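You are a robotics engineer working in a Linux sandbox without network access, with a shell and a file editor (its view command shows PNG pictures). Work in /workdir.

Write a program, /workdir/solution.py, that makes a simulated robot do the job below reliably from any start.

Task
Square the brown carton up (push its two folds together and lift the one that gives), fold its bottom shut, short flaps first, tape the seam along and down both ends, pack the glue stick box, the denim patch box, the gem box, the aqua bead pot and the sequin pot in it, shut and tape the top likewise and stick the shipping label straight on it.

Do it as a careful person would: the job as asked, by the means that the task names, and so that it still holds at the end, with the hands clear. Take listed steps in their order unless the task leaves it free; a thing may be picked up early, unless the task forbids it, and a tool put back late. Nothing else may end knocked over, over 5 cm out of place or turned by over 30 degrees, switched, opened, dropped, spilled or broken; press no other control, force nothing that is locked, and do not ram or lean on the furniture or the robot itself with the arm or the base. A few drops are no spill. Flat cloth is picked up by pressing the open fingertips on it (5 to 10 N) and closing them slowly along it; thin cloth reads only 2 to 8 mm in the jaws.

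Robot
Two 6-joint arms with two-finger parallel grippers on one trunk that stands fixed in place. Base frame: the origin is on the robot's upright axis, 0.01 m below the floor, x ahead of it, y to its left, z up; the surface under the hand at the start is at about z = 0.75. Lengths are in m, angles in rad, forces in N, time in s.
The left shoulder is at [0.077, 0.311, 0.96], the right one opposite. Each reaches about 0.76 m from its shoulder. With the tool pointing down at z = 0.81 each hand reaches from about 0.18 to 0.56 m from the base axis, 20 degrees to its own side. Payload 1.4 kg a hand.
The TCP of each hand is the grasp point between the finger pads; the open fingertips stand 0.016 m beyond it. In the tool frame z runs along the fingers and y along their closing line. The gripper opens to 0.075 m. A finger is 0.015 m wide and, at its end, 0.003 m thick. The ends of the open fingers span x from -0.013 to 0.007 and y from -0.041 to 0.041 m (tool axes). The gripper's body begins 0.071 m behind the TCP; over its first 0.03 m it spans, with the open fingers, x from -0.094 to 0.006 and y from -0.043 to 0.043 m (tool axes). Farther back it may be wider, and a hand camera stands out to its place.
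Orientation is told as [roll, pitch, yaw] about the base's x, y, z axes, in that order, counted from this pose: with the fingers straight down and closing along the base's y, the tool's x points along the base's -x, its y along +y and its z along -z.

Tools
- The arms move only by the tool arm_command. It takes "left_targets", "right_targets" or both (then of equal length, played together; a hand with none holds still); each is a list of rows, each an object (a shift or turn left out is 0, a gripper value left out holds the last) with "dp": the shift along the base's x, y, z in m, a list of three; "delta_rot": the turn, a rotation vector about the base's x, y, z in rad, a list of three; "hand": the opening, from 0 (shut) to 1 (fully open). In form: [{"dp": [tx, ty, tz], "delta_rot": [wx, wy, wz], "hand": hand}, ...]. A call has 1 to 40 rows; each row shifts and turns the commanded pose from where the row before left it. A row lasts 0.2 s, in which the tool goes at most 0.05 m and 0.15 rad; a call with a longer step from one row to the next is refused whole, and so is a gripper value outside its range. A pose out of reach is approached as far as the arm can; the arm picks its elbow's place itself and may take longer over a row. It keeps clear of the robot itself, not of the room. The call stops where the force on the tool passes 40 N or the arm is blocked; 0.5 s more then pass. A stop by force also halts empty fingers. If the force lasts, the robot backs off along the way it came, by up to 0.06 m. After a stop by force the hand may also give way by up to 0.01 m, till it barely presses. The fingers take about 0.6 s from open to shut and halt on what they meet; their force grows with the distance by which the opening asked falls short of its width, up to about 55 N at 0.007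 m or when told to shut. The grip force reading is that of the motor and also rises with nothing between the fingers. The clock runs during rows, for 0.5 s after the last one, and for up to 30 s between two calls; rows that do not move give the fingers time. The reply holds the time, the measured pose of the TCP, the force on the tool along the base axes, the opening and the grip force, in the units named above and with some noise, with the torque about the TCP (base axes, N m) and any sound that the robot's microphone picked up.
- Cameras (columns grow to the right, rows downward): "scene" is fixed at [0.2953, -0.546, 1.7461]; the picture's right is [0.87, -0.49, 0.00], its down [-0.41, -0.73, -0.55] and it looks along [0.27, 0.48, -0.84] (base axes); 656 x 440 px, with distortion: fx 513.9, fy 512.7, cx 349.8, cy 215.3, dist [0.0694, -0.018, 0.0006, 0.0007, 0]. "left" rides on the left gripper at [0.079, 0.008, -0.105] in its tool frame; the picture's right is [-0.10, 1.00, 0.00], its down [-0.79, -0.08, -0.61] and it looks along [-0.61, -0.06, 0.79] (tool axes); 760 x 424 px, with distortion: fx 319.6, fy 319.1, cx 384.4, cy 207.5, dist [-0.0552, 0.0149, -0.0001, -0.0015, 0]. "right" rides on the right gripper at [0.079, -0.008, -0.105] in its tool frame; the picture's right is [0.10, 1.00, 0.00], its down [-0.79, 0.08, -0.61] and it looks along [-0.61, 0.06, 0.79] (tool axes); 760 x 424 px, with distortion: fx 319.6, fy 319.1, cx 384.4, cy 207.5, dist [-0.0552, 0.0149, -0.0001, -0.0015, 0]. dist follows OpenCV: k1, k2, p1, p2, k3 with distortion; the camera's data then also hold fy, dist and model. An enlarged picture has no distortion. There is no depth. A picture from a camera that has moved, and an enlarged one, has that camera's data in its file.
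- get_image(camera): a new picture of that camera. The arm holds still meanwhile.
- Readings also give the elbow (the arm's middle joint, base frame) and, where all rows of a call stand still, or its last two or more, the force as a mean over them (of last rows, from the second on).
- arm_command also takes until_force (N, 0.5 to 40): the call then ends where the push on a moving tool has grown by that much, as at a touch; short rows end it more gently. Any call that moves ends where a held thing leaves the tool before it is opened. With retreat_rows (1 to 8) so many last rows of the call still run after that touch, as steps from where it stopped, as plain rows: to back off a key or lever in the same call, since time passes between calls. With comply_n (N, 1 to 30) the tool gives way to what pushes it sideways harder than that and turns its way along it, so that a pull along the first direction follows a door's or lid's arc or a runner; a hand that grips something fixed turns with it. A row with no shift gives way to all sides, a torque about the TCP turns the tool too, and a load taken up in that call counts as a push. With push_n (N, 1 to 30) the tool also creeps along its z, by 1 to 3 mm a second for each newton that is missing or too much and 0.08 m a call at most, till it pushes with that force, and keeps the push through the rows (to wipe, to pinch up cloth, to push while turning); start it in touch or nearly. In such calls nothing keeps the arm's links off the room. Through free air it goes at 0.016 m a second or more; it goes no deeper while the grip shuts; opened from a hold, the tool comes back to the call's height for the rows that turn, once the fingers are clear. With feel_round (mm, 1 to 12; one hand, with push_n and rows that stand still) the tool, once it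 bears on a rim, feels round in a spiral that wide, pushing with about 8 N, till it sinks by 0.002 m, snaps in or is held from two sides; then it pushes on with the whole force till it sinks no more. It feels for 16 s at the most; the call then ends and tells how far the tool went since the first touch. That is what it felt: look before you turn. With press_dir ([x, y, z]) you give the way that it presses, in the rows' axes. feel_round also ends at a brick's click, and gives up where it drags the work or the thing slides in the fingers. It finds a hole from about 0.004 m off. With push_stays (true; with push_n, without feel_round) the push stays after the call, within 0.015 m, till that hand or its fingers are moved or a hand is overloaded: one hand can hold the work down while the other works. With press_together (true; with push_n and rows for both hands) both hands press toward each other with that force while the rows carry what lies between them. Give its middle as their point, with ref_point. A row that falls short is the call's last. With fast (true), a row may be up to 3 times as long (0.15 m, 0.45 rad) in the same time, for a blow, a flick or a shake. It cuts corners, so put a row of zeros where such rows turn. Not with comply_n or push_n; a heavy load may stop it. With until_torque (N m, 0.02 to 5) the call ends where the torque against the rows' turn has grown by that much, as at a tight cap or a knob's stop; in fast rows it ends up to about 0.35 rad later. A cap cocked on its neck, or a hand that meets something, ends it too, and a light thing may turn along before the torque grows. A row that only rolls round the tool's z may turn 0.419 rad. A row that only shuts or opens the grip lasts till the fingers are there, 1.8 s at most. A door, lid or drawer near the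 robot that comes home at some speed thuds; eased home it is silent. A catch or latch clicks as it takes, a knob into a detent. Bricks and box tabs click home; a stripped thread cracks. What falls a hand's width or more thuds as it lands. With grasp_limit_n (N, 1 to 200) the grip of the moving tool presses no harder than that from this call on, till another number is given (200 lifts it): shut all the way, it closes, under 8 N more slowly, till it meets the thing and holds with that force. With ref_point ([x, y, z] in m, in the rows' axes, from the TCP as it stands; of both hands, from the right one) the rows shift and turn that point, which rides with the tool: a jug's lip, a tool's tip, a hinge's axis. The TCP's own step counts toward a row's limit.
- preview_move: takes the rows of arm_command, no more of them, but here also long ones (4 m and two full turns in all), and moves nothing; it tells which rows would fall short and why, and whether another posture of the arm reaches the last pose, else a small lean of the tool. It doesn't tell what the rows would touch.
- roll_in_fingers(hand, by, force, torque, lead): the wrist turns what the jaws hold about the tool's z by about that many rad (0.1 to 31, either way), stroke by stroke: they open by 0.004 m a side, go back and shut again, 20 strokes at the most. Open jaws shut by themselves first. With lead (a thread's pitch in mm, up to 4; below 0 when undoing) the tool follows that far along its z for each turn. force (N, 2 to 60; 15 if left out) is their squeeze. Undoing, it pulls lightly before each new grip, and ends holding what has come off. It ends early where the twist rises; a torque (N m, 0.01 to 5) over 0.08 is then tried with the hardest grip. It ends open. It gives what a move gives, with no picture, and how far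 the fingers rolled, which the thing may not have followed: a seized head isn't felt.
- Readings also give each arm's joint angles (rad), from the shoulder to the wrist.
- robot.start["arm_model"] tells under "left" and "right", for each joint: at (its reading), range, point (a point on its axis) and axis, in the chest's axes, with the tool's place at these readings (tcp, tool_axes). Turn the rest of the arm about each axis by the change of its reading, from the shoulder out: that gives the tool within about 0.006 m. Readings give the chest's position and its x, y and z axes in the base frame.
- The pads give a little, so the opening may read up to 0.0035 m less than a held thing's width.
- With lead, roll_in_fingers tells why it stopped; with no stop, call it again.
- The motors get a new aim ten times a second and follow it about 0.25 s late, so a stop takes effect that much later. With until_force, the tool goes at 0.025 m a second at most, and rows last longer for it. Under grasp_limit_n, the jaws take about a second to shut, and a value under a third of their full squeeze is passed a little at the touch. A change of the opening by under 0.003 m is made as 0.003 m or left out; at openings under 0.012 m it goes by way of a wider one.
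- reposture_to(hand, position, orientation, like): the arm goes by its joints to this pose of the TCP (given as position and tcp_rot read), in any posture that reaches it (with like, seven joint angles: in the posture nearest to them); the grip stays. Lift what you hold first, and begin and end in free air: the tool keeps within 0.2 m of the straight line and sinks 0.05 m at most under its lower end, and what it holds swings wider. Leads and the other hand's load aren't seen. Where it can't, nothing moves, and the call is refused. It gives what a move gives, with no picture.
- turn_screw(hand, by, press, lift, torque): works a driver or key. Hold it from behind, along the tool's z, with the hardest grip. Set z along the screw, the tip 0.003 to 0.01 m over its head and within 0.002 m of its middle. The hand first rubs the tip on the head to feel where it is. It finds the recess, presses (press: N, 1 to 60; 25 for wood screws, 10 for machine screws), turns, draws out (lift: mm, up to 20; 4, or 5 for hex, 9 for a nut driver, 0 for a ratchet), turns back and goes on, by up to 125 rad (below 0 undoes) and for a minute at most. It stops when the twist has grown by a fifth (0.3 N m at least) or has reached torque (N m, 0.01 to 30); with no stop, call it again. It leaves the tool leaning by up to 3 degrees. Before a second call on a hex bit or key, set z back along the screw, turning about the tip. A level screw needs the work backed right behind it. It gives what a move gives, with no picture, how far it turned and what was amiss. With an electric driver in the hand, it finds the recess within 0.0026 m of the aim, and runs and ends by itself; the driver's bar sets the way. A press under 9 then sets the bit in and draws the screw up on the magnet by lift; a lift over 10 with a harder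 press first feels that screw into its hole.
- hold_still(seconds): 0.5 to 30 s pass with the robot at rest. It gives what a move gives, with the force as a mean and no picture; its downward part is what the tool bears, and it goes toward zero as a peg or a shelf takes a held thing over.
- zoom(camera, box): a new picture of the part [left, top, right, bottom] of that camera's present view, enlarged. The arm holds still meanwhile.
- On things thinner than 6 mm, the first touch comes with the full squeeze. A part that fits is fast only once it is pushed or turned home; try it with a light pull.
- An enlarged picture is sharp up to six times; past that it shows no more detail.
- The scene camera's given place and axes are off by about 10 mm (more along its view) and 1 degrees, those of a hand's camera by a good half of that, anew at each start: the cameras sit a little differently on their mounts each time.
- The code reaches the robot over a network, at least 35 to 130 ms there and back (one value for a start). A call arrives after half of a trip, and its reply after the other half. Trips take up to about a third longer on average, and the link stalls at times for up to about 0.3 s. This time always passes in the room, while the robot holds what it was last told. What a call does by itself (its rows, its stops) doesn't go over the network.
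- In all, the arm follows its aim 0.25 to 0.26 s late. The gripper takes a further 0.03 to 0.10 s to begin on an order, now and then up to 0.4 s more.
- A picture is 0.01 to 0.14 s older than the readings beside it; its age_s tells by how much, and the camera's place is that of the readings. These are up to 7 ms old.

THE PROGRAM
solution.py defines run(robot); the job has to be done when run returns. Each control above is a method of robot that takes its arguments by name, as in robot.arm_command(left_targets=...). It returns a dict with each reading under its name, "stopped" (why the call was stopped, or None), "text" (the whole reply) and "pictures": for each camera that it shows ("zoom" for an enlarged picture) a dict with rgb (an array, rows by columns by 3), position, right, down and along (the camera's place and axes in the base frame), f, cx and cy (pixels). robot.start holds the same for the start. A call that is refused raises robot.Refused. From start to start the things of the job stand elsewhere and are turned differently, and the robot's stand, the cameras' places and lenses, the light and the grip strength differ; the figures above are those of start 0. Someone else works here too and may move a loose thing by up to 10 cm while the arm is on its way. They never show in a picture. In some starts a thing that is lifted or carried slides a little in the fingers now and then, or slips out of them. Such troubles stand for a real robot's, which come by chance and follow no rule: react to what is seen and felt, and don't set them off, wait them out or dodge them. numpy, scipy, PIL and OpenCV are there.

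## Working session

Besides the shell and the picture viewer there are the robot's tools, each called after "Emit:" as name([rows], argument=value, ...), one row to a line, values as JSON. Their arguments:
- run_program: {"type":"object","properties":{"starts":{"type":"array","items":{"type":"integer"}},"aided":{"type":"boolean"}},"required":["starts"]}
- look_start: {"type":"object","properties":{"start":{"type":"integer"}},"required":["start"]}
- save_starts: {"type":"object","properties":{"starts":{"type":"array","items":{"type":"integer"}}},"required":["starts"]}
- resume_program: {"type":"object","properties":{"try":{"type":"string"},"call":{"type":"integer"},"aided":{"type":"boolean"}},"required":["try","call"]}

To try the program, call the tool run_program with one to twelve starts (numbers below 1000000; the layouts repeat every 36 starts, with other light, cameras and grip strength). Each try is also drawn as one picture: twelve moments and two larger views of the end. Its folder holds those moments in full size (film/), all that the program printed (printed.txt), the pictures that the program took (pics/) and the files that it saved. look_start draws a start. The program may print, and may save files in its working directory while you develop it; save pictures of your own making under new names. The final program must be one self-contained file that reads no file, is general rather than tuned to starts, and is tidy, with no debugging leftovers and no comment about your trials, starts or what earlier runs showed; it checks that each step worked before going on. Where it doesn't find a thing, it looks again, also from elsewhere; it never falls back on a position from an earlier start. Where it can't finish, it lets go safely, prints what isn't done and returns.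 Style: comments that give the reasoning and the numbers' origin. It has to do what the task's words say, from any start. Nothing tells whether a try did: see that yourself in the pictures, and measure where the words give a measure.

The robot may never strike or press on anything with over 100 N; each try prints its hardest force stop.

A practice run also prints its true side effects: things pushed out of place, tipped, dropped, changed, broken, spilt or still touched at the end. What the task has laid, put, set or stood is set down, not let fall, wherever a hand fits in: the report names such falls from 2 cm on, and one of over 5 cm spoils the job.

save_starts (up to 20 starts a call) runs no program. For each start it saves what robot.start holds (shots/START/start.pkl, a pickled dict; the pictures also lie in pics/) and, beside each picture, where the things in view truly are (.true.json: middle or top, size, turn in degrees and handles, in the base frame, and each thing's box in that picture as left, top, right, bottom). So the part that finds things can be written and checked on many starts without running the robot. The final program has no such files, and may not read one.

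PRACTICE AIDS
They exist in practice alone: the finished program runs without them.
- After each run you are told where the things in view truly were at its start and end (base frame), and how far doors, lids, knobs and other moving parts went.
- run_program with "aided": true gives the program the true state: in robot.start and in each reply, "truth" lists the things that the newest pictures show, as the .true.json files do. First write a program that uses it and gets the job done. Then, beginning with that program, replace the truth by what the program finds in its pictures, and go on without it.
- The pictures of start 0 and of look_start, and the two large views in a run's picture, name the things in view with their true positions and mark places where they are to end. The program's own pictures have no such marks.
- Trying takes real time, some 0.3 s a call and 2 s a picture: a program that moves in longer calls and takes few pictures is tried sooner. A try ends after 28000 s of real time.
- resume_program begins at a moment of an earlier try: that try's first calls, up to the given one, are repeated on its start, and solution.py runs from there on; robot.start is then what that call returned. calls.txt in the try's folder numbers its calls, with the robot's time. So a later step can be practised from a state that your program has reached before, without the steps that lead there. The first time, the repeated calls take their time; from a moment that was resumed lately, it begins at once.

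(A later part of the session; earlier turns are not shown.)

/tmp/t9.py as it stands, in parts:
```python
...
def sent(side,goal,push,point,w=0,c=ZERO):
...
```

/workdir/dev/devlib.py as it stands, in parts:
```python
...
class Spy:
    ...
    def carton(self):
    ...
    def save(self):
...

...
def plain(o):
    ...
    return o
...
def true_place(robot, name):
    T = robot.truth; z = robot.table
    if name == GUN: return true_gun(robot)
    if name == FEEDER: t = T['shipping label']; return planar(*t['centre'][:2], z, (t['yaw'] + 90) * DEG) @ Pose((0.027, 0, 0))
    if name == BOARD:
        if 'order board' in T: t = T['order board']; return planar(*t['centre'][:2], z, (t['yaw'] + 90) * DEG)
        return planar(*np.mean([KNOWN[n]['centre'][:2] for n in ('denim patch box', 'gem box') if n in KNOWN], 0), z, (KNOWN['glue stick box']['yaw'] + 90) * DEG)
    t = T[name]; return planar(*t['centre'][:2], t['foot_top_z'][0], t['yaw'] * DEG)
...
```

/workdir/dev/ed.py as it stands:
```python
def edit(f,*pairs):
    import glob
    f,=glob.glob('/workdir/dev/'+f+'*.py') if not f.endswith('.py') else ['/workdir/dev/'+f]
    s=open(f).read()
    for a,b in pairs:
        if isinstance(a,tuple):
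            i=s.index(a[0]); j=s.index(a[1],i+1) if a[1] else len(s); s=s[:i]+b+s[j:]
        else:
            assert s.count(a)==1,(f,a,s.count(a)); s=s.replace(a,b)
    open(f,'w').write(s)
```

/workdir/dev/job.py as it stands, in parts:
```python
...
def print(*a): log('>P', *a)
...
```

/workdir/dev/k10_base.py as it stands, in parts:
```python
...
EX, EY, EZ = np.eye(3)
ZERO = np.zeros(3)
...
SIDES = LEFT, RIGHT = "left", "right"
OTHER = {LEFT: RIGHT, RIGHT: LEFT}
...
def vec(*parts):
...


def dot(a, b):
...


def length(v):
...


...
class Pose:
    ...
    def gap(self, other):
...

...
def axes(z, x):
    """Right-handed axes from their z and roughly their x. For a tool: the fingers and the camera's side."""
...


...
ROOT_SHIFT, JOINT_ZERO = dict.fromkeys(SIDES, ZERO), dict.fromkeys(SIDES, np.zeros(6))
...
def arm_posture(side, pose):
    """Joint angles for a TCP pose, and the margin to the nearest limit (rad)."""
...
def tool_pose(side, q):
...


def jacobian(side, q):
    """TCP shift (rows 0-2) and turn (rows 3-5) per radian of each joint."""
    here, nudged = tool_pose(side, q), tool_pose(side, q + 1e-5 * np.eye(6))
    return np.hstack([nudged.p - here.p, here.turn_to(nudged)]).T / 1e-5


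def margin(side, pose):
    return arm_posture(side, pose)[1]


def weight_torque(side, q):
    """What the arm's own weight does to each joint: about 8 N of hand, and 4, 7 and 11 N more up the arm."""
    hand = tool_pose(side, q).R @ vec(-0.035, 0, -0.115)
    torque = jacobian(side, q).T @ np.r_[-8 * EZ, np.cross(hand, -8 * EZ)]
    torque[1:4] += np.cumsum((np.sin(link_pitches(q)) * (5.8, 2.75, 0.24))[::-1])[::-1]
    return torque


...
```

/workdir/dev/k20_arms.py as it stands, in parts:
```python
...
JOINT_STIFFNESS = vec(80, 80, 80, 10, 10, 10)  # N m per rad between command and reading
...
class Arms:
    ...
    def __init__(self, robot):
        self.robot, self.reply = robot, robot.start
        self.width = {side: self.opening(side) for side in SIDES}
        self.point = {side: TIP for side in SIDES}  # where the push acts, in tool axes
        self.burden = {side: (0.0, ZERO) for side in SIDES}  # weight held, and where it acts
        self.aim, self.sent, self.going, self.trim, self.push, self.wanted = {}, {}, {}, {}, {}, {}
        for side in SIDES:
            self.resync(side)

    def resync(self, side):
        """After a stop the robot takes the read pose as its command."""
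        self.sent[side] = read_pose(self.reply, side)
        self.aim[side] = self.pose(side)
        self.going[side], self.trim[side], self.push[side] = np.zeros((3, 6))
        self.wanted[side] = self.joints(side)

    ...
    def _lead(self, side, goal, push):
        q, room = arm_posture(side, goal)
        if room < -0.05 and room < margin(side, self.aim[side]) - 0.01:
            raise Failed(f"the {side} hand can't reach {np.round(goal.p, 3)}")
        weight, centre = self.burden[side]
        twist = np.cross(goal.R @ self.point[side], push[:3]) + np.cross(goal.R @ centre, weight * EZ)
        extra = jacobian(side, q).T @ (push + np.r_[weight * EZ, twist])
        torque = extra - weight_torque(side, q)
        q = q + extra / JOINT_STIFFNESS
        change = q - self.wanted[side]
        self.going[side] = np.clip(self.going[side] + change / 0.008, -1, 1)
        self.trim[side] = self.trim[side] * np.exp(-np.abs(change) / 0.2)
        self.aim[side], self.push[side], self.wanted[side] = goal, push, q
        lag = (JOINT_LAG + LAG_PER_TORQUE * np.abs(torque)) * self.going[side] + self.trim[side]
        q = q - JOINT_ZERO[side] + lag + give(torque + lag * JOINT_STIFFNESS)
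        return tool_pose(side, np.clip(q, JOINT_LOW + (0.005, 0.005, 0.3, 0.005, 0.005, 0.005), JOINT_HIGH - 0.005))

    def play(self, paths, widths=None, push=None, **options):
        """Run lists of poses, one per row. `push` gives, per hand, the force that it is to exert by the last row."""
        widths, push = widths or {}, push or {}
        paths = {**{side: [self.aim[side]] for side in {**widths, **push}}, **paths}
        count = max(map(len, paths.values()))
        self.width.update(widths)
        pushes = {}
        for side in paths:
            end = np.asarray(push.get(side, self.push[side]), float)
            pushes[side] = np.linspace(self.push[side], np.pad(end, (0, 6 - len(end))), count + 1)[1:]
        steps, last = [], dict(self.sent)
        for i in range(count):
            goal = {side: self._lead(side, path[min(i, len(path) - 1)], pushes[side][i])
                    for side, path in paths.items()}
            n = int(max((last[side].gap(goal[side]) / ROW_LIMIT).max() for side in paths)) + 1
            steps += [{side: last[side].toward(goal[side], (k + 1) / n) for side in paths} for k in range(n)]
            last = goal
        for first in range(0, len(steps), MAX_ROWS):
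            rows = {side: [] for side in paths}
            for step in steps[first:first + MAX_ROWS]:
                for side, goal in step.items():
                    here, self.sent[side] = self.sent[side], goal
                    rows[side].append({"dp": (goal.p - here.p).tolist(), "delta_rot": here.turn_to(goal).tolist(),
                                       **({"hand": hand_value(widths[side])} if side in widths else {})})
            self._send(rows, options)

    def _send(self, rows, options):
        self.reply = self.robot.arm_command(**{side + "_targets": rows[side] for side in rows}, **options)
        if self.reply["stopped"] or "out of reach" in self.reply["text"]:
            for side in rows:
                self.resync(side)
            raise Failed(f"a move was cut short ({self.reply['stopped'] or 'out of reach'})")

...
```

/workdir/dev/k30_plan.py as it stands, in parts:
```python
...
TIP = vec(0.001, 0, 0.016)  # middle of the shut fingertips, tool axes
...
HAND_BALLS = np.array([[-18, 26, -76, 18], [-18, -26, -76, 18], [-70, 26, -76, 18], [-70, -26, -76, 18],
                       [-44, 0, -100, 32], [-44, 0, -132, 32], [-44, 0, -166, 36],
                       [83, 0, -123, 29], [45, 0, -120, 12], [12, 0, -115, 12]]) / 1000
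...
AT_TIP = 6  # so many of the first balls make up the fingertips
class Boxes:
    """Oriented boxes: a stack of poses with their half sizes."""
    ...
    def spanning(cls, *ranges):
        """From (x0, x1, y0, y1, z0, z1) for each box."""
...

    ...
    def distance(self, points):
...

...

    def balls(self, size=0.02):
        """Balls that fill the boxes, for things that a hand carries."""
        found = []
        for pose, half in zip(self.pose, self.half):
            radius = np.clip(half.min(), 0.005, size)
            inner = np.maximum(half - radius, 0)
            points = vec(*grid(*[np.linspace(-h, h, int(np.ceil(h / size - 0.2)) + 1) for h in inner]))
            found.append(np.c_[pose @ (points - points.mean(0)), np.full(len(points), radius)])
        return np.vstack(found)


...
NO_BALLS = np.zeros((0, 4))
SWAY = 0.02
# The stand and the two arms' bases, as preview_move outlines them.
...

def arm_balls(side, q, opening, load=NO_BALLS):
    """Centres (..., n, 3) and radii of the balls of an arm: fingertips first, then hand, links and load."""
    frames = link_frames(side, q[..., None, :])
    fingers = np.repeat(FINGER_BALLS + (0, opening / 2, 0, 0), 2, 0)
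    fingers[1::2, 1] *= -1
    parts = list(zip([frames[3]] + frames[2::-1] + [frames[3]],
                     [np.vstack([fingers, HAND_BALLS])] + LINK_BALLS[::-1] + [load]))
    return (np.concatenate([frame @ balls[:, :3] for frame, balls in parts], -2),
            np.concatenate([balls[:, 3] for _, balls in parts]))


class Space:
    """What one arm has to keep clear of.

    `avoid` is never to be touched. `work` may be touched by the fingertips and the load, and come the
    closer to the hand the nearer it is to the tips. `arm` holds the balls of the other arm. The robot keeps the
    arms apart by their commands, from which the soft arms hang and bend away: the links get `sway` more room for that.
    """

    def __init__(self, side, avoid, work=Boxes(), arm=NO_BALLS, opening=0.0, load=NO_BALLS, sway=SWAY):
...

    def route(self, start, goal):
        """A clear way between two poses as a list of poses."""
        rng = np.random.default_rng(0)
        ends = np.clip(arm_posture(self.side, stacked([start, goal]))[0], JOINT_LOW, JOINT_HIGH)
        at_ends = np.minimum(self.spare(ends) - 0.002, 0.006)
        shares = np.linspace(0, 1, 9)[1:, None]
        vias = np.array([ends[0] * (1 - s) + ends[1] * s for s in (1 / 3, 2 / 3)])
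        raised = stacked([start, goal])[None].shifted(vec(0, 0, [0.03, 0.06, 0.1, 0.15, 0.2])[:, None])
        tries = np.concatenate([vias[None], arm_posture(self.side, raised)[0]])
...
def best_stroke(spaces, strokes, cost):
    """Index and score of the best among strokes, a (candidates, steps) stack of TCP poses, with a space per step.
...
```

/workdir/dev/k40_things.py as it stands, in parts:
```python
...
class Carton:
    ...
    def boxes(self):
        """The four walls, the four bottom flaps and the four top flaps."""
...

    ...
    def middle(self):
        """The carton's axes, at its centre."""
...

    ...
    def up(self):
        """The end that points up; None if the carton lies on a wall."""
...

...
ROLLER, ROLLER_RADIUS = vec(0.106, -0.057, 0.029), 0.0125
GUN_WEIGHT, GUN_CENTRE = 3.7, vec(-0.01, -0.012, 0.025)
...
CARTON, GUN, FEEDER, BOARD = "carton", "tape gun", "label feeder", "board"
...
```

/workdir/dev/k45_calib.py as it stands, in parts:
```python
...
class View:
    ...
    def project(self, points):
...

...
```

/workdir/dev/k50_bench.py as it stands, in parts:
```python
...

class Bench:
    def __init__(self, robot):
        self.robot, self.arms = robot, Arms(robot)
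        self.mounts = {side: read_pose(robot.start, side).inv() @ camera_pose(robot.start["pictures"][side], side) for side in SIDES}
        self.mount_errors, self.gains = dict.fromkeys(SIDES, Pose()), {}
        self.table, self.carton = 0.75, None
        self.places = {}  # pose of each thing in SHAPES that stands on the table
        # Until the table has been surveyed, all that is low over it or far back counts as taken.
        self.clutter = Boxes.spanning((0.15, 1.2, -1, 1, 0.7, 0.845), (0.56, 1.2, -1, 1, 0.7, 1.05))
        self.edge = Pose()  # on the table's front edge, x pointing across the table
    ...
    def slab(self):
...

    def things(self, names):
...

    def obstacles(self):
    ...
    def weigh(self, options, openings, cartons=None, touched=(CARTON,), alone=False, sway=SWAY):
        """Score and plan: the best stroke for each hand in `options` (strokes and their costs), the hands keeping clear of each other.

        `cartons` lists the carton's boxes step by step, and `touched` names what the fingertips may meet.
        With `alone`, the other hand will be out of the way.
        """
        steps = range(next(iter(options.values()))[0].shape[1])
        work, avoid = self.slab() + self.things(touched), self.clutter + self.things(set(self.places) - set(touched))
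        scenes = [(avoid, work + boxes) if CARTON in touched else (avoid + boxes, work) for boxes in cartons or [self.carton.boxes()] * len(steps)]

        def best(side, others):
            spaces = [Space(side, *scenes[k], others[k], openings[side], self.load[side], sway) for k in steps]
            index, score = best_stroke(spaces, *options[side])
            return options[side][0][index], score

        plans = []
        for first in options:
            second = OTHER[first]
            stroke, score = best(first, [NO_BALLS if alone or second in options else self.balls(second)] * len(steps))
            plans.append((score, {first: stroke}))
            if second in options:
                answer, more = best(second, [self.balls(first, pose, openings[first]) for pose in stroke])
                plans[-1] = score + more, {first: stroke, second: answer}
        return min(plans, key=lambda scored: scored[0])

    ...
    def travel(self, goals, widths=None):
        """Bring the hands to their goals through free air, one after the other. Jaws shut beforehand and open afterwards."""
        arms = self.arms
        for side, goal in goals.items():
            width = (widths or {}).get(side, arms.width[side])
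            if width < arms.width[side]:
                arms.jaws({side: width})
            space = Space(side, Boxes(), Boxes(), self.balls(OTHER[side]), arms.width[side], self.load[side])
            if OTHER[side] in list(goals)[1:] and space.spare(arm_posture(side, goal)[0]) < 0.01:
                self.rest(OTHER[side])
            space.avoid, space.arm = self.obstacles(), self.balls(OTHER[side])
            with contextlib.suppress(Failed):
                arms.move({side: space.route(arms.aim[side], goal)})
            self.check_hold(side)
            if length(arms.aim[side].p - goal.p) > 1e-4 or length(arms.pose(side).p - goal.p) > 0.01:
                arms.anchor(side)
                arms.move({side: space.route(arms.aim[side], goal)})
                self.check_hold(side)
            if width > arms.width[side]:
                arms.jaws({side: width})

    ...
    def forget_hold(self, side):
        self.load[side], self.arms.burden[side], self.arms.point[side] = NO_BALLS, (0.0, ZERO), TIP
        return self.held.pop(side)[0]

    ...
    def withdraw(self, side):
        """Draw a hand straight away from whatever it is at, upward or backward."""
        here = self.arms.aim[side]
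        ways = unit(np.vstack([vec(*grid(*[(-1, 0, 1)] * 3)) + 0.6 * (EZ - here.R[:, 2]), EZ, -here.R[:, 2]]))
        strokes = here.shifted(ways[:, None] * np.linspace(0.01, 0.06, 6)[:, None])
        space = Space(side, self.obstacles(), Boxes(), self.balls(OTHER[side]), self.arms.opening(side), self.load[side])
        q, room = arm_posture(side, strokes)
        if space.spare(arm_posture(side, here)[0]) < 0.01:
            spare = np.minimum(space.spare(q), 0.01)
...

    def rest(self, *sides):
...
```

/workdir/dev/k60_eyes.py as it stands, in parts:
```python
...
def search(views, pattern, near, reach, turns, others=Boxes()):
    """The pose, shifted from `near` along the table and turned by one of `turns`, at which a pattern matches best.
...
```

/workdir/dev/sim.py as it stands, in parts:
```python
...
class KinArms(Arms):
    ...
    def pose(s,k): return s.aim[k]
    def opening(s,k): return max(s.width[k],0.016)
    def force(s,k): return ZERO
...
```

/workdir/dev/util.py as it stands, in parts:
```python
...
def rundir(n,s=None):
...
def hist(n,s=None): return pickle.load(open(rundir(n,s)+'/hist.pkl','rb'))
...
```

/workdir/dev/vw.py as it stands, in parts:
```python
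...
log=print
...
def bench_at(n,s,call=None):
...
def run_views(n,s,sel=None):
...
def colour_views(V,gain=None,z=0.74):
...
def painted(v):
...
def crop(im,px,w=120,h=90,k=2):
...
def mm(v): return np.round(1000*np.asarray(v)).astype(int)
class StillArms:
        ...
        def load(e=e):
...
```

```bash
cd /workdir; cat > /tmp/a.py <<'E'
exec(open('/workdir/dev/vw.py').read())
for s,a,z in ((0,423,664),(3,430,600),(19,480,700)):
    last={}; print('==',s)
    for h in hist(66,s):
        if a<=h['n']<=z and h['call']=='arm_command':
            o=[]
            for t in h.get('truth') or []:
                if ('board' in t['name'] or 'pot' in t['name'] or ' box' in t['name']) and 'centre' in t:
                    c=np.array(t['centre']); k=t['name'][:8]
                    if k in last and length((c-last[k])[:2])>0.006 and c[2]<0.8 and last[k][2]<0.8: o.append(f"{k}{mm(last[k])[:2]}+{mm(c-last[k])}")
                    last[k]=c
            p=h['push'][LEFT][:3]
            if o or (p[2]<-2 and h['left_position'][1]>0.2): print(h['n'],mm(h['left_position']),'F',np.int32(h['left_ft_force']),'p',np.int32(p),*o)
E
python3 /tmp/a.py | sed -E 's/ +/ /g; s/\[ /[/g' | cut -c1-220
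```

```text
== 0
513 [559 206 825] F [-15 -1 0] p [0 0 0] gem box[568 195]+[-50 30 0]
597 [644 162 784] F [0 0 3] p [0 0 0] aqua bea[647 152]+[-1 9 0]
== 3
583 [403 -2 825] F [7 -6 1] p [0 0 0] glue sti[379 -74]+[-26 8 8] gem box[468 -122]+[-35 -3 15] aqua bea[521 -66]+[-28 -11 17] sequin p[472 -34]+[-22 -4 12]
== 19
```

```bash
cd /workdir; for a in "0 508 514" "0 571 579" "0 611 618" "3 578 586"; do echo == $a; dev/P 66 $a | grep -v repo | sed -E 's/ [CI]\[[^!]*//' | cut -c1-130; done; grep -E "^> (pack|reach)" runs/066_start{0,3,19,14}/log.txt | sed 's/.*start//; s/.log.txt:>//' | tr '\n' ';'; python3 - <<'E'
exec(open('/workdir/dev/vw.py').read())
last=None
for h in hist(66,0):
    for t in h.get('truth') or []:
        if 'board' in t['name'] or 'tray' in t['name']:
            v=(t.get('centre') or t.get('top') or t.get('middle'),t.get('yaw'))
            if v!=last: print(h['n'],t['name'],v); last=v
E
```

```text
== 0 508 514
> #510 C (.399,-.027,59) up1 c89 90,90,90,90 1,-26,1,-26 | moved d[0 1 1] r1 c-0 f2@4 | seen d[4 1 -1] r0 c0 f2@7 
- pack the gem box .7
- left margin .42 z[.01 -.57 -.82] cam[-.01 .82 -.57] -> z[.43 -.39 -.81] cam[-.75 .35 -.57]
#511 | R[.27 -.46 1.019] e[0 0 -1] r[0 0 0] F[5 -3 4] w75.0
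#512 | L[.309 .138 1.011] e[-3 3 -3] r[1 0 0] F[6 -4 3] w72.0
#513 | L[.562 .205 .813] e[-1 3 -5] r[1 0 0] F[-15 -2 0] w72.0
== 0 571 579
#571 | R[.317 -.198 1.015] e[-1 -1 -2] r[0 0 0] F[-6 -2 -4] w75.0
> #574 C (.399,-.028,59) up1 c89 90,90,90,90 1,-26,1,-26 | moved d[-4 -1 1] r0 c-0 f-2@7 | seen d[4 1 -1] r0 c1 f2@7 
- pack the aqua bead pot 1.0
- left margin .66 z[.64 .01 -.77] cam[-.77 -.01 -.64] -> z[.57 -.29 -.76] cam[-.64 .42 -.64]
#575 | R[.269 -.459 1.019] e[-1 1 -1] r[0 0 0] F[4 -3 4] w75.0
#576 | L[.315 .137 1.012] e[-1 1 -2] r[0 0 0] F[7 -4 4] w75.0
#577 | L[.639 .152 .819] e[-2 1 -5] r[0 1 0] F[-13 4 1] w75.0
> #579 locate aqua bead pot False [-1 -4 -1] 0
== 0 611 618
> #613 C (.399,-.027,59) up1 c89 90,90,90,90 1,-26,1,-26 | moved d[-4 0 1] r0 c-1 f-2@7 | seen d[4 1 -1] r0 c1 f2@7 
- pack the sequin pot 2.6
- left margin .16 z[.37 -.14 -.92] cam[-.55 .77 -.33] -> z[.32 -.13 -.94] cam[-.8 .49 -.34]
#614 | R[.269 -.461 1.02 ] e[-1 -1 0] r[0 0 0] F[6 -2 5] w75.0
#615 | L[.314 .138 1.012] e[-2 2 -2] r[1 0 0] F[5 -3 2] w75.0
#616 | L[.638 .242 .819] e[-2 1 -5] r[0 1 0] F[-16 0 0] w75.0
> #618 locate sequin pot False [0 -4 -1] 0
== 3 578 586
#578 | L[.545 .164 .8 ] e[0 0 1] r[0 0 0] F[12 -6 -1] w75.0
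#579 | L[.546 .164 .771] e[1 0 2] r[0 -1 0] F[1 0 4] w75.0
#580 | L[.546 .163 .767] e[1 0 -2] r[0 -1 0] F[0 -1 3] w52.8
#581 | L[.543 .165 .813] e[-2 2 -2] r[0 0 0] F[-1 -1 -5] w52.8
#582 | L[.464 -.088 .956] e[-5 1 -6] r[1 1 0] F[12 -10 3] w52.8
#583 | L[.401 -.006 .82 ] e[4 -10 11] r[-2 -1 -1] F[8 -7 2] w52.6
#584 | L[.399 .002 .812] e[2 -3 3] r[0 0 0] F[0 -1 5] w52.0
#585 | L[.397 0. .812] e[0 -4 3] r[0 0 0] F[2 -2 7] w51.7
#586 | L[.401 -.003 .793] e[4 -7 25] r[-1 -2 0] F[-2 2 17] w51.2
0 pack the sequin pot 4.1;0 pack the sequin pot 3.1;3 pack the glue stick box 4.3;3 pack the glue stick box 4.8;3 pack the denim patch box 6.6;15 order board ([0.526, 0.192, 0.754], 91.0)
105 order board ([0.526, 0.195, 0.754], 91.0)
```

```bash
cd /workdir; grep -n -E "^. reach" runs/066_start*/log.txt | sed 's/.*start//; s/.log.txt//' | tr '\n' ';'; echo; for s in 14 19; do n=$(grep -m1 -A2 -E "^. reach" runs/066_start$s/log.txt | tail -1 | sed -E 's/#([0-9]+).*/\1/'); dev/P 66 $s $((n+2)) $((n+16)) | grep -v repo | sed -E 's/ [CI]\[[^!]*//' | cut -c1-110 | grep -v '| R'; done; grep -E "^. pack the" runs/066_start3/log.txt | tr '\n' ' '; grep -i -E "board" runs/066_start0/printed.txt | tail -2 | cut -c1-200; grep -o "[CI]\[[^]]*\] y[-0-9]*" runs/066_start0/log.txt | tail -1
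```

```text
14:610:- reach the sequin pot 0.1;14:623:- reach the sequin pot 0.1;14:636:- reach the sequin pot 0.1;
#585 | L[.652 .315 .841] e[-2 3 -3] r[0 0 1] F[-16 0 -1] w.0
> #587 locate sequin pot False [18 23 -1] 0
#588 | L[.56 .375 .937] e[-4 1 -2] r[0 1 0] F[12 0 1] w.0
#589 | L[.558 .376 .935] e[-6 1 -4] r[0 1 1] F[12 0 2] w75.0
- #591 locate sequin pot True [3 3 -1] 0
> #591 has_moved sequin pot
- reach the sequin pot .1
- left margin .27 z[.33 .09 -.94] cam[.26 -.97 0. ] -> z[.33 .09 -.94] cam[.26 -.97 0. ]
#593 | L[.556 .377 .935] e[-8 3 -4] r[0 1 1] F[10 0 1] w.0
#594 | L[.638 .292 .842] e[0 2 -2] r[0 0 0] F[-15 1 0] w.0
> #596 locate sequin pot False [3 3 -1] 0
#597 | L[.556 .357 .942] e[0 -1 1] r[0 0 0] F[1 -1 -3] w.0
#598 | L[.555 .357 .944] e[-1 -1 3] r[0 0 0] F[4 -1 -2] w75.0
#3 | L[.269 .459 1.019] e[-1 -1 -1] r[-1 0 0] F[-1 1 -4] w.0
#4 | L[.307 .5 1.077] e[0 1 -1] r[0 0 0] F[1 -1 -4] w.0
#10 | L[.317 .512 1.077] e[0 -2 -2] r[-1 0 0] F[-7 -3 -6] w.0
#15 | L[.321 .129 1.085] e[-2 1 -5] r[1 1 0] F[-4 5 -7] w.0
- pack the sequin pot 0.3 - pack the gem box 0.8 - pack the aqua bead pot 1.2 > pack the glue stick box 4.3 > pack the glue stick box 4.8 > pack the denim patch box 6.6 C[0.526, 0.036, 0.802] y-32
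```

```bash
cd /workdir; cat > /tmp/a.py <<'E'
exec(open('/workdir/dev/vw.py').read())
import re
cols=[]; keep=[]
for n,s in ((66,0),(66,3),(66,7),(66,19),(66,28),(65,12),(65,16),(65,31)):
    n8=int(re.search(r'STEP 8 #(\d+)',open(rundir(n,s)+'/log.txt').read()).group(1))
    V=run_views(n,s,lambda e:n8-2<=e['n']<=n8); b=bench_at(n,s,n8); colour_views(V,b.gains); v=V[-1]
    px=v.project(b.carton.middle.p); keep.append((n,s,plain(vars(v)),plain(b.carton),b.table))
    cols.append(np.vstack([cv2.resize(crop(im,px,260,260,1),(160,160),interpolation=cv2.INTER_AREA) for im in (v.rgb,painted(v))]))
pickle.dump(keep,open('/tmp/inside.pkl','wb'))
save(np.hstack(cols))
E
python3 /tmp/a.py; sed -n 8,13p dev/k60_eyes.py | cut -c1-220
```

```text
# Ranges of hue (degrees), saturation and value.
COLOURS = {DARK: (0, 360, 0, 0.42, 0, 0.45), WHITE: (0, 360, 0, 0.14, 0.55, 9), TABLETOP: (115, 185, 0.12, 0.4, 0.22, 9),
           GREEN: (95, 180, 0.45, 1, 0.12, 9), BROWN: (17, 48, 0.18, 0.68, 0.15, 9), ORANGE: (19, 48, 0.68, 1, 0.15, 9),
           YELLOW: (42, 64, 0.45, 1, 0.3, 9), RED: (349, 376, 0.35, 1, 0.15, 9), PINK: (314, 349, 0.25, 1, 0.2, 9),
           PURPLE: (258, 314, 0.35, 1, 0.12, 9), BLUE: (195, 250, 0.42, 1, 0.12, 9)}
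CARDBOARD = BROWN | ORANGE
```

View /workdir/dev/m.png

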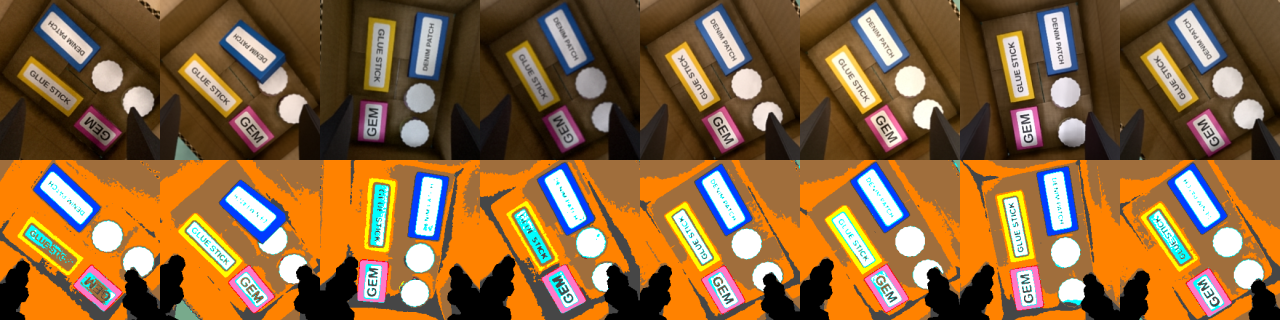

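```bash
cd /workdir; cat > /tmp/a.py <<'E'
exec(open('/workdir/dev/vw.py').read())
import re
cols=[]; keep=[]
for n,s in ((66,3),(66,7),(66,19),(66,28)):
    txt=open(rundir(n,s)+'/log.txt').read(); a,z=[int(re.search(rf'STEP {k} #(\d+)',txt).group(1)) for k in (11,12)]
    V=run_views(n,s,lambda e:a<=e['n']<=z); b=bench_at(n,s,z); colour_views(V,b.gains)
    v=[v for v in V if v.side==RIGHT and v.openings[RIGHT]<0.002][0]; w=V[-2]; f=V[-1]
    keep.append((n,s,[plain(vars(x)) for x in (v,w,f)],plain(b.carton),b.table))
    r=lambda im:cv2.resize(im,(300,168),interpolation=cv2.INTER_AREA)
    cols.append(np.vstack([r(v.rgb),r(painted(v)),r(w.rgb)]))
pickle.dump(keep,open('/tmp/label.pkl','wb'))
save(np.hstack(cols))
E
python3 /tmp/a.py
```

```text
(no output)
```

View /workdir/dev/m.png

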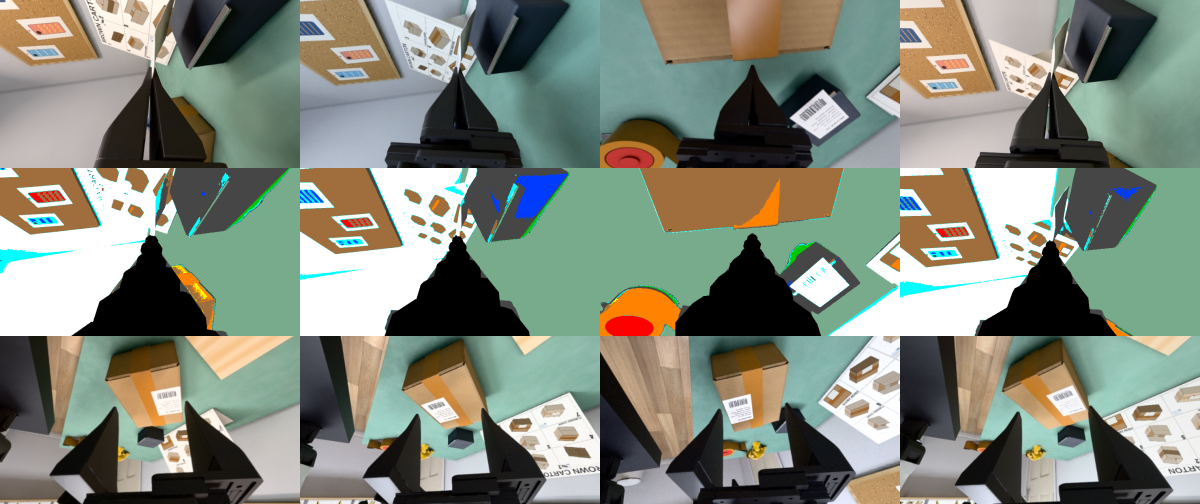

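```bash
cd /workdir; cp -r dev /tmp/dev_bak13 2>/dev/null; cat > /tmp/e.py <<'E'
exec(open('/workdir/dev/ed.py').read())
edit('k10',(('def jacobian(','def margin('),'''def bearing(side, q, efforts):
    """The joint torques for `efforts`: forces that the hand exerts, each with its point in tool axes."""
    here, nudged = tool_pose(side, q[..., None, :]), tool_pose(side, q[..., None, :] + 1e-5 * np.eye(6))
    return sum((nudged @ point - here @ point) @ force for force, point in efforts) / 1e-5


'''),('''    hand = tool_pose(side, q).R @ vec(-0.035, 0, -0.115)
    torque = jacobian(side, q).T @ np.r_[-8 * EZ, np.cross(hand, -8 * EZ)]
''','''    torque = bearing(side, q, [(-8 * EZ, vec(-0.035, 0, -0.115))])
'''))
edit('k20',("        self.going[side], self.trim[side], self.push[side] = np.zeros((3, 6))\n","        self.going[side], self.trim[side], self.push[side] = np.zeros(6), np.zeros(6), ZERO\n"),
("{side: (0.0, ZERO) for side in SIDES}  # weight held, and where it acts","{side: (ZERO, ZERO) for side in SIDES}  # the force that holds a load up, and where it acts"),
(("        weight, centre = self.burden[side]","        torque = extra"),"        extra = bearing(side, q, [(push, self.point[side]), self.burden[side]])\n"),
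(("        pushes = {}\n","        steps, last"),"        pushes = {side: np.linspace(self.push[side], push.get(side, self.push[side]), count + 1)[1:] for side in paths}\n"),
('''        if self.reply["stopped"] or "out of reach" in self.reply["text"]:
''','''        moving = any("dp" in each[0] for each in rows.values())
        if self.reply["stopped"] or moving and "out of reach" in self.reply["text"]:
'''))
edit('k30',(("SWAY = 0.02","def arm_balls"),'''# The stand, the trunk and the two arms' bases, as preview_move outlines them.
ROBOT_BODY = Boxes.spanning((-0.2, 0.16, -0.42, 0.42, 0.3, 0.85), (-0.2, 0, -0.2, 0.2, 0.85, 1.7),
                            (0.01, 0.11, 0.25, 0.35, 0.85, 1.0), (0.01, 0.11, -0.35, -0.25, 0.85, 1.0))


'''),(("class Space:","    def route("),'''class Arm:
    """An arm with its jaws at an `opening`, carrying the balls `load` and exerting `efforts`."""

    def __init__(self, side, opening, load, efforts):
        self.side, self.opening, self.load = side, opening, load
        self.efforts = [(force, point) for force, point in efforts if force.any()]

    def true_balls(self, q):
        return arm_balls(self.side, q, self.opening, self.load)

    def sent_balls(self, q):
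        """Where its command lies. The robot keeps clear of itself by that, and cuts short the rows that don't."""
        bend = bearing(self.side, q, self.efforts) / JOINT_STIFFNESS if self.efforts else 0
        centres, radii = arm_balls(self.side, q + bend - JOINT_ZERO[self.side], self.opening)
        return centres - ROOT_SHIFT[self.side], radii

    def at(self, pose):
        q = arm_posture(self.side, pose)[0]
        return self.true_balls(q), self.sent_balls(q)


def gaps_between(balls, fixed_balls):
    (centres, radii), (others, sizes) = balls, fixed_balls
    squared = dot(centres, centres)[..., None] + dot(others, others) - 2 * centres @ others.T
    return np.sqrt(np.abs(squared)) - radii[:, None] - sizes


class Space:
    """What an `arm` has to keep clear of.

    `avoid` is never to be touched. `work` may be touched by the fingertips and the load, and come the
    closer to the hand the nearer it is to the tips. `other` holds the other arm's balls, if it is near.
    """

    def __init__(self, arm, avoid, work=Boxes(), other=None):
        self.side, self.arm, self.avoid, self.work, self.other = arm.side, arm, avoid, work, other

    def spare(self, q):
        """By how much (m) each posture is clearer than it needs to be."""
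        (centres, radii), sent = self.arm.true_balls(q), self.arm.sent_balls(q)
        own = slice(AT_TIP, len(radii) - len(self.arm.load))
        from_tip = length(centres[..., own, :] - centres[..., :2, :].mean(-2, keepdims=True)) - self.arm.opening / 2
        spares = [(self.avoid + ROBOT_BODY).distance(centres) - radii - 0.012,
                  self.work.distance(centres[..., own, :]) - radii[own] - np.clip(0.15 * (from_tip - 0.06), -0.005, 0.012),
                  3 * (ROBOT_BODY.distance(sent[0]) - sent[1] - 0.013)]
        if self.other:
            # The robot wants some 0.015 round the links, and each command leads by 0.006 for friction.
            is_link = np.maximum(sent[1][:, None], self.other[1][1]) > HAND_BALLS[:, 3].max()
            spares += [gaps_between((centres, radii), self.other[0]).min(-1) - 0.016,
                       2 * (gaps_between(sent, self.other[1]) - 0.005 - 0.025 * is_link).min(-1)]
        return np.min([spare.min(-1) for spare in spares], 0)

'''))
edit('k50',(("    def balls(self","        plans = []\n"),'''    def arm(self, side, opening=None, push=None):
        """An arm as it is now, or with another opening or push."""
        point, burden = leverage(*self.held.get(side, (None, None))[:2])
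        return Arm(side, self.arms.width[side] if opening is None else opening, self.load[side],
                   [(self.arms.push[side] if push is None else push, point), burden])

    def free_air(self, side, opening=None):
        return Space(self.arm(side, opening), self.obstacles(), other=self.arm(OTHER[side]).at(self.arms.aim[OTHER[side]]))

    def weigh(self, options, openings, cartons=None, touched=(CARTON,), alone=False, pushes=()):
        """Score and plan: the best stroke for each hand in `options` (strokes and their costs), the hands keeping clear of each other.

        `openings` and `pushes` hold for whole strokes or step by step. `cartons` lists the carton's boxes step by step, and
        `touched` names what the fingertips may meet. With `alone`, the other hand will be out of the way.
        """
        steps = next(iter(options.values()))[0].shape[1]
        work, avoid = self.slab() + self.things(touched), self.clutter + self.things(set(self.places) - set(touched))
        scenes = [(avoid, work + boxes) if CARTON in touched else (avoid + boxes, work) for boxes in cartons or [self.carton.boxes()] * steps]
        openings, pushes = {**self.arms.width, **openings}, {**self.arms.push, **dict(pushes)}
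        arms = {side: [self.arm(side, *state) for state in zip(np.broadcast_to(openings[side], steps), np.broadcast_to(pushes[side], (steps, 3)))]
                for side in SIDES}

        def best(side, beside):
            others = [None] * steps if beside is None else map(Arm.at, arms[OTHER[side]], beside)
            index, score = best_stroke([Space(arm, *scene, other) for arm, scene, other in zip(arms[side], scenes, others)], *options[side])
            return options[side][0][index], score

'''),("best(first, [NO_BALLS if alone or second in options else self.balls(second)] * len(steps))","best(first, None if alone or second in options else [self.arms.aim[second]] * steps)"),
("best(second, [self.balls(first, pose, openings[first]) for pose in stroke])","best(second, stroke)"),
(("            space = Space(side, Boxes(), Boxes(), self.balls","            with contextlib"),'''            space = self.free_air(side)
            if OTHER[side] in list(goals)[1:] and Space(space.arm, Boxes(), other=space.other).spare(arm_posture(side, goal)[0]) < 0.01:
                self.rest(OTHER[side])
                space = self.free_air(side)
'''),
("or length(arms.pose(side).p - goal.p) > 0.01:","or (arms.pose(side).gap(goal) > (0.012, 0.06)).any():"),
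('''        if name == GUN:
            self.arms.burden[side], self.arms.point[side] = (GUN_WEIGHT, pose @ GUN_CENTRE), pose @ ROLLER
''','''        self.arms.point[side], self.arms.burden[side] = leverage(name, pose)
'''),
("        self.load[side], self.arms.burden[side], self.arms.point[side] = NO_BALLS, (0.0, ZERO), TIP\n","        self.load[side], (self.arms.point[side], self.arms.burden[side]) = NO_BALLS, leverage(None, None)\n"),
("Space(side, self.obstacles(), Boxes(), self.balls(OTHER[side]), self.arms.opening(side), self.load[side])","self.free_air(side, self.arms.opening(side))"),
("class Bench:\n",'''def leverage(name, pose):
    """Where a hand that holds a thing pushes, and with what force and where it holds it up. Only the tape gun's weight counts."""
    return (pose @ ROLLER, (GUN_WEIGHT * EZ, pose @ GUN_CENTRE)) if name == GUN else (TIP, (ZERO, ZERO))


class Bench:
'''))
E
python3 /tmp/e.py; grep -n "jacobian\|\.balls(side\|Space(\|burden\|sway\|\[:3\]" dev/job.py dev/sim.py dev/devlib.py dev/dry.py dev/vw.py | cut -c1-170; grep -n "def weigh\|def decide\|def choose" dev/sim.py dev/devlib.py dev/job.py; sed -n '/^class/,$p' dev/sim.py | cut -c1-230
```

```text
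dev/sim.py:6:        s.aim=dict(REST); s.width=dict.fromkeys(SIDES,0.); s.push={k:np.zeros(6) for k in SIDES}; s.point={}; s.burden={}; s.t=0; s.worst=9; s.reply={}
dev/devlib.py:46:                rec['push'] = dict(self.arms.push); rec['wanted'] = dict(self.arms.wanted); rec['going'] = dict(self.arms.going); rec['trim'] = dict(self
dev/devlib.py:85:    def make(x): return Carton(Pose(guess.pose.p + x[:3], rot(x[3:6]) @ guess.pose.R), guess.corner + x[6], flaps)
dev/devlib.py:121:        arms.sent = {s: Pose(*a) for s, a in h['sent'].items()}; arms.going = h['going']; arms.push = h['push']; arms.wanted = h['wanted']; arms.trim = 
dev/sim.py:18:    def decide(s,what,plans):
dev/devlib.py:179:    def decide(self, what, plans):
class KinArms(Arms):
    def __init__(s):
        s.aim=dict(REST); s.width=dict.fromkeys(SIDES,0.); s.push={k:np.zeros(6) for k in SIDES}; s.point={}; s.burden={}; s.t=0; s.worst=9; s.reply={}
    def play(s,paths,widths=None,push=None,**o):
        s.width.update(widths or {})
        for k,p in paths.items(): s.aim[k]=p[len(p)-1]; s.worst=min(s.worst,min(margin(k,x) for x in p))
        s.t+=0.6+0.2*max(map(len,paths.values()))
    def pose(s,k): return s.aim[k]
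    def opening(s,k): return max(s.width[k],0.016)
    def force(s,k): return ZERO
class KinBench(Bench):
    def __init__(s): pass
    def wait(s,t): s.arms.t+=t
    def views(s,*k): s.arms.t+=2*len(k); return []
    def decide(s,what,plans):
        sc=min(p[0] for p in plans)
        if not what.startswith('look') or sc>6: OUT.append(f"{'-'.join(w[:5] for w in what.split() if w not in('the','a','carton'))}:{sc:.1f}"+'!'*int(sc>4))
        return Bench.decide(s,what,plans)
def require(c,t):
    if ('room' in t or 'brought' in t) and not c: raise Failed(t)
def find_carton(b,*a): return []
def has_moved(*a): return False
def find(b,name,near): b.places[name]=Pose(vec(*(b.arms.aim[LEFT]@TIP)[:2],b.places[name].p[2]),b.places[name].R)
def check_gun_in_hand(b): pass
def fit_place(v,parts,near,*a,**k): return near,1
def fit_outline(v,m,spread,*a,**k): return np.zeros(len(spread)),1
exec(open('/workdir/dev/stubs.py').read())
def kin(s):
    b=KinBench(); vars(b).update(vars(layout(0))); vars(b).update(vars(layout(s))); b.arms=KinArms(); b.held={}; b.gun_home=None; b.packed=[]; b.label_grip=None; b.mount_errors=dict.fromkeys(SIDES,Pose())
    if GUN not in b.places: c=b.carton.pose.p; b.places[GUN]=planar(c[0]+0.04,c[1]-0.41,b.table,0)
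    return b
if __name__=='__main__':
  a,z=map(int,sys.argv[1].split(','))
  for s in map(int,sys.argv[2:]):
    b=kin(s); OUT=[]; t=time.time()
    try:
        for k,(what,step) in list(enumerate(JOB+[TIDYING]))[1:z+1]:
            if k==a: OUT=[]
            step(b); m=b.carton.middle.p
            OUT.append(f'({m[0]:.2f},{m[1]:.2f},{b.carton.lid.yaw/DEG-90:.0f})'*(k in(3,4,7,9))+f'm{b.arms.worst:.2f}!'*int(b.arms.worst<0.02)+'|'); b.arms.worst=9
    except Failed as e: OUT.append(f'FAILED {e}')
    print(s,' '.join(OUT),f'T{b.arms.t:.0f} cpu{time.time()-t:.0f}',flush=True)
```

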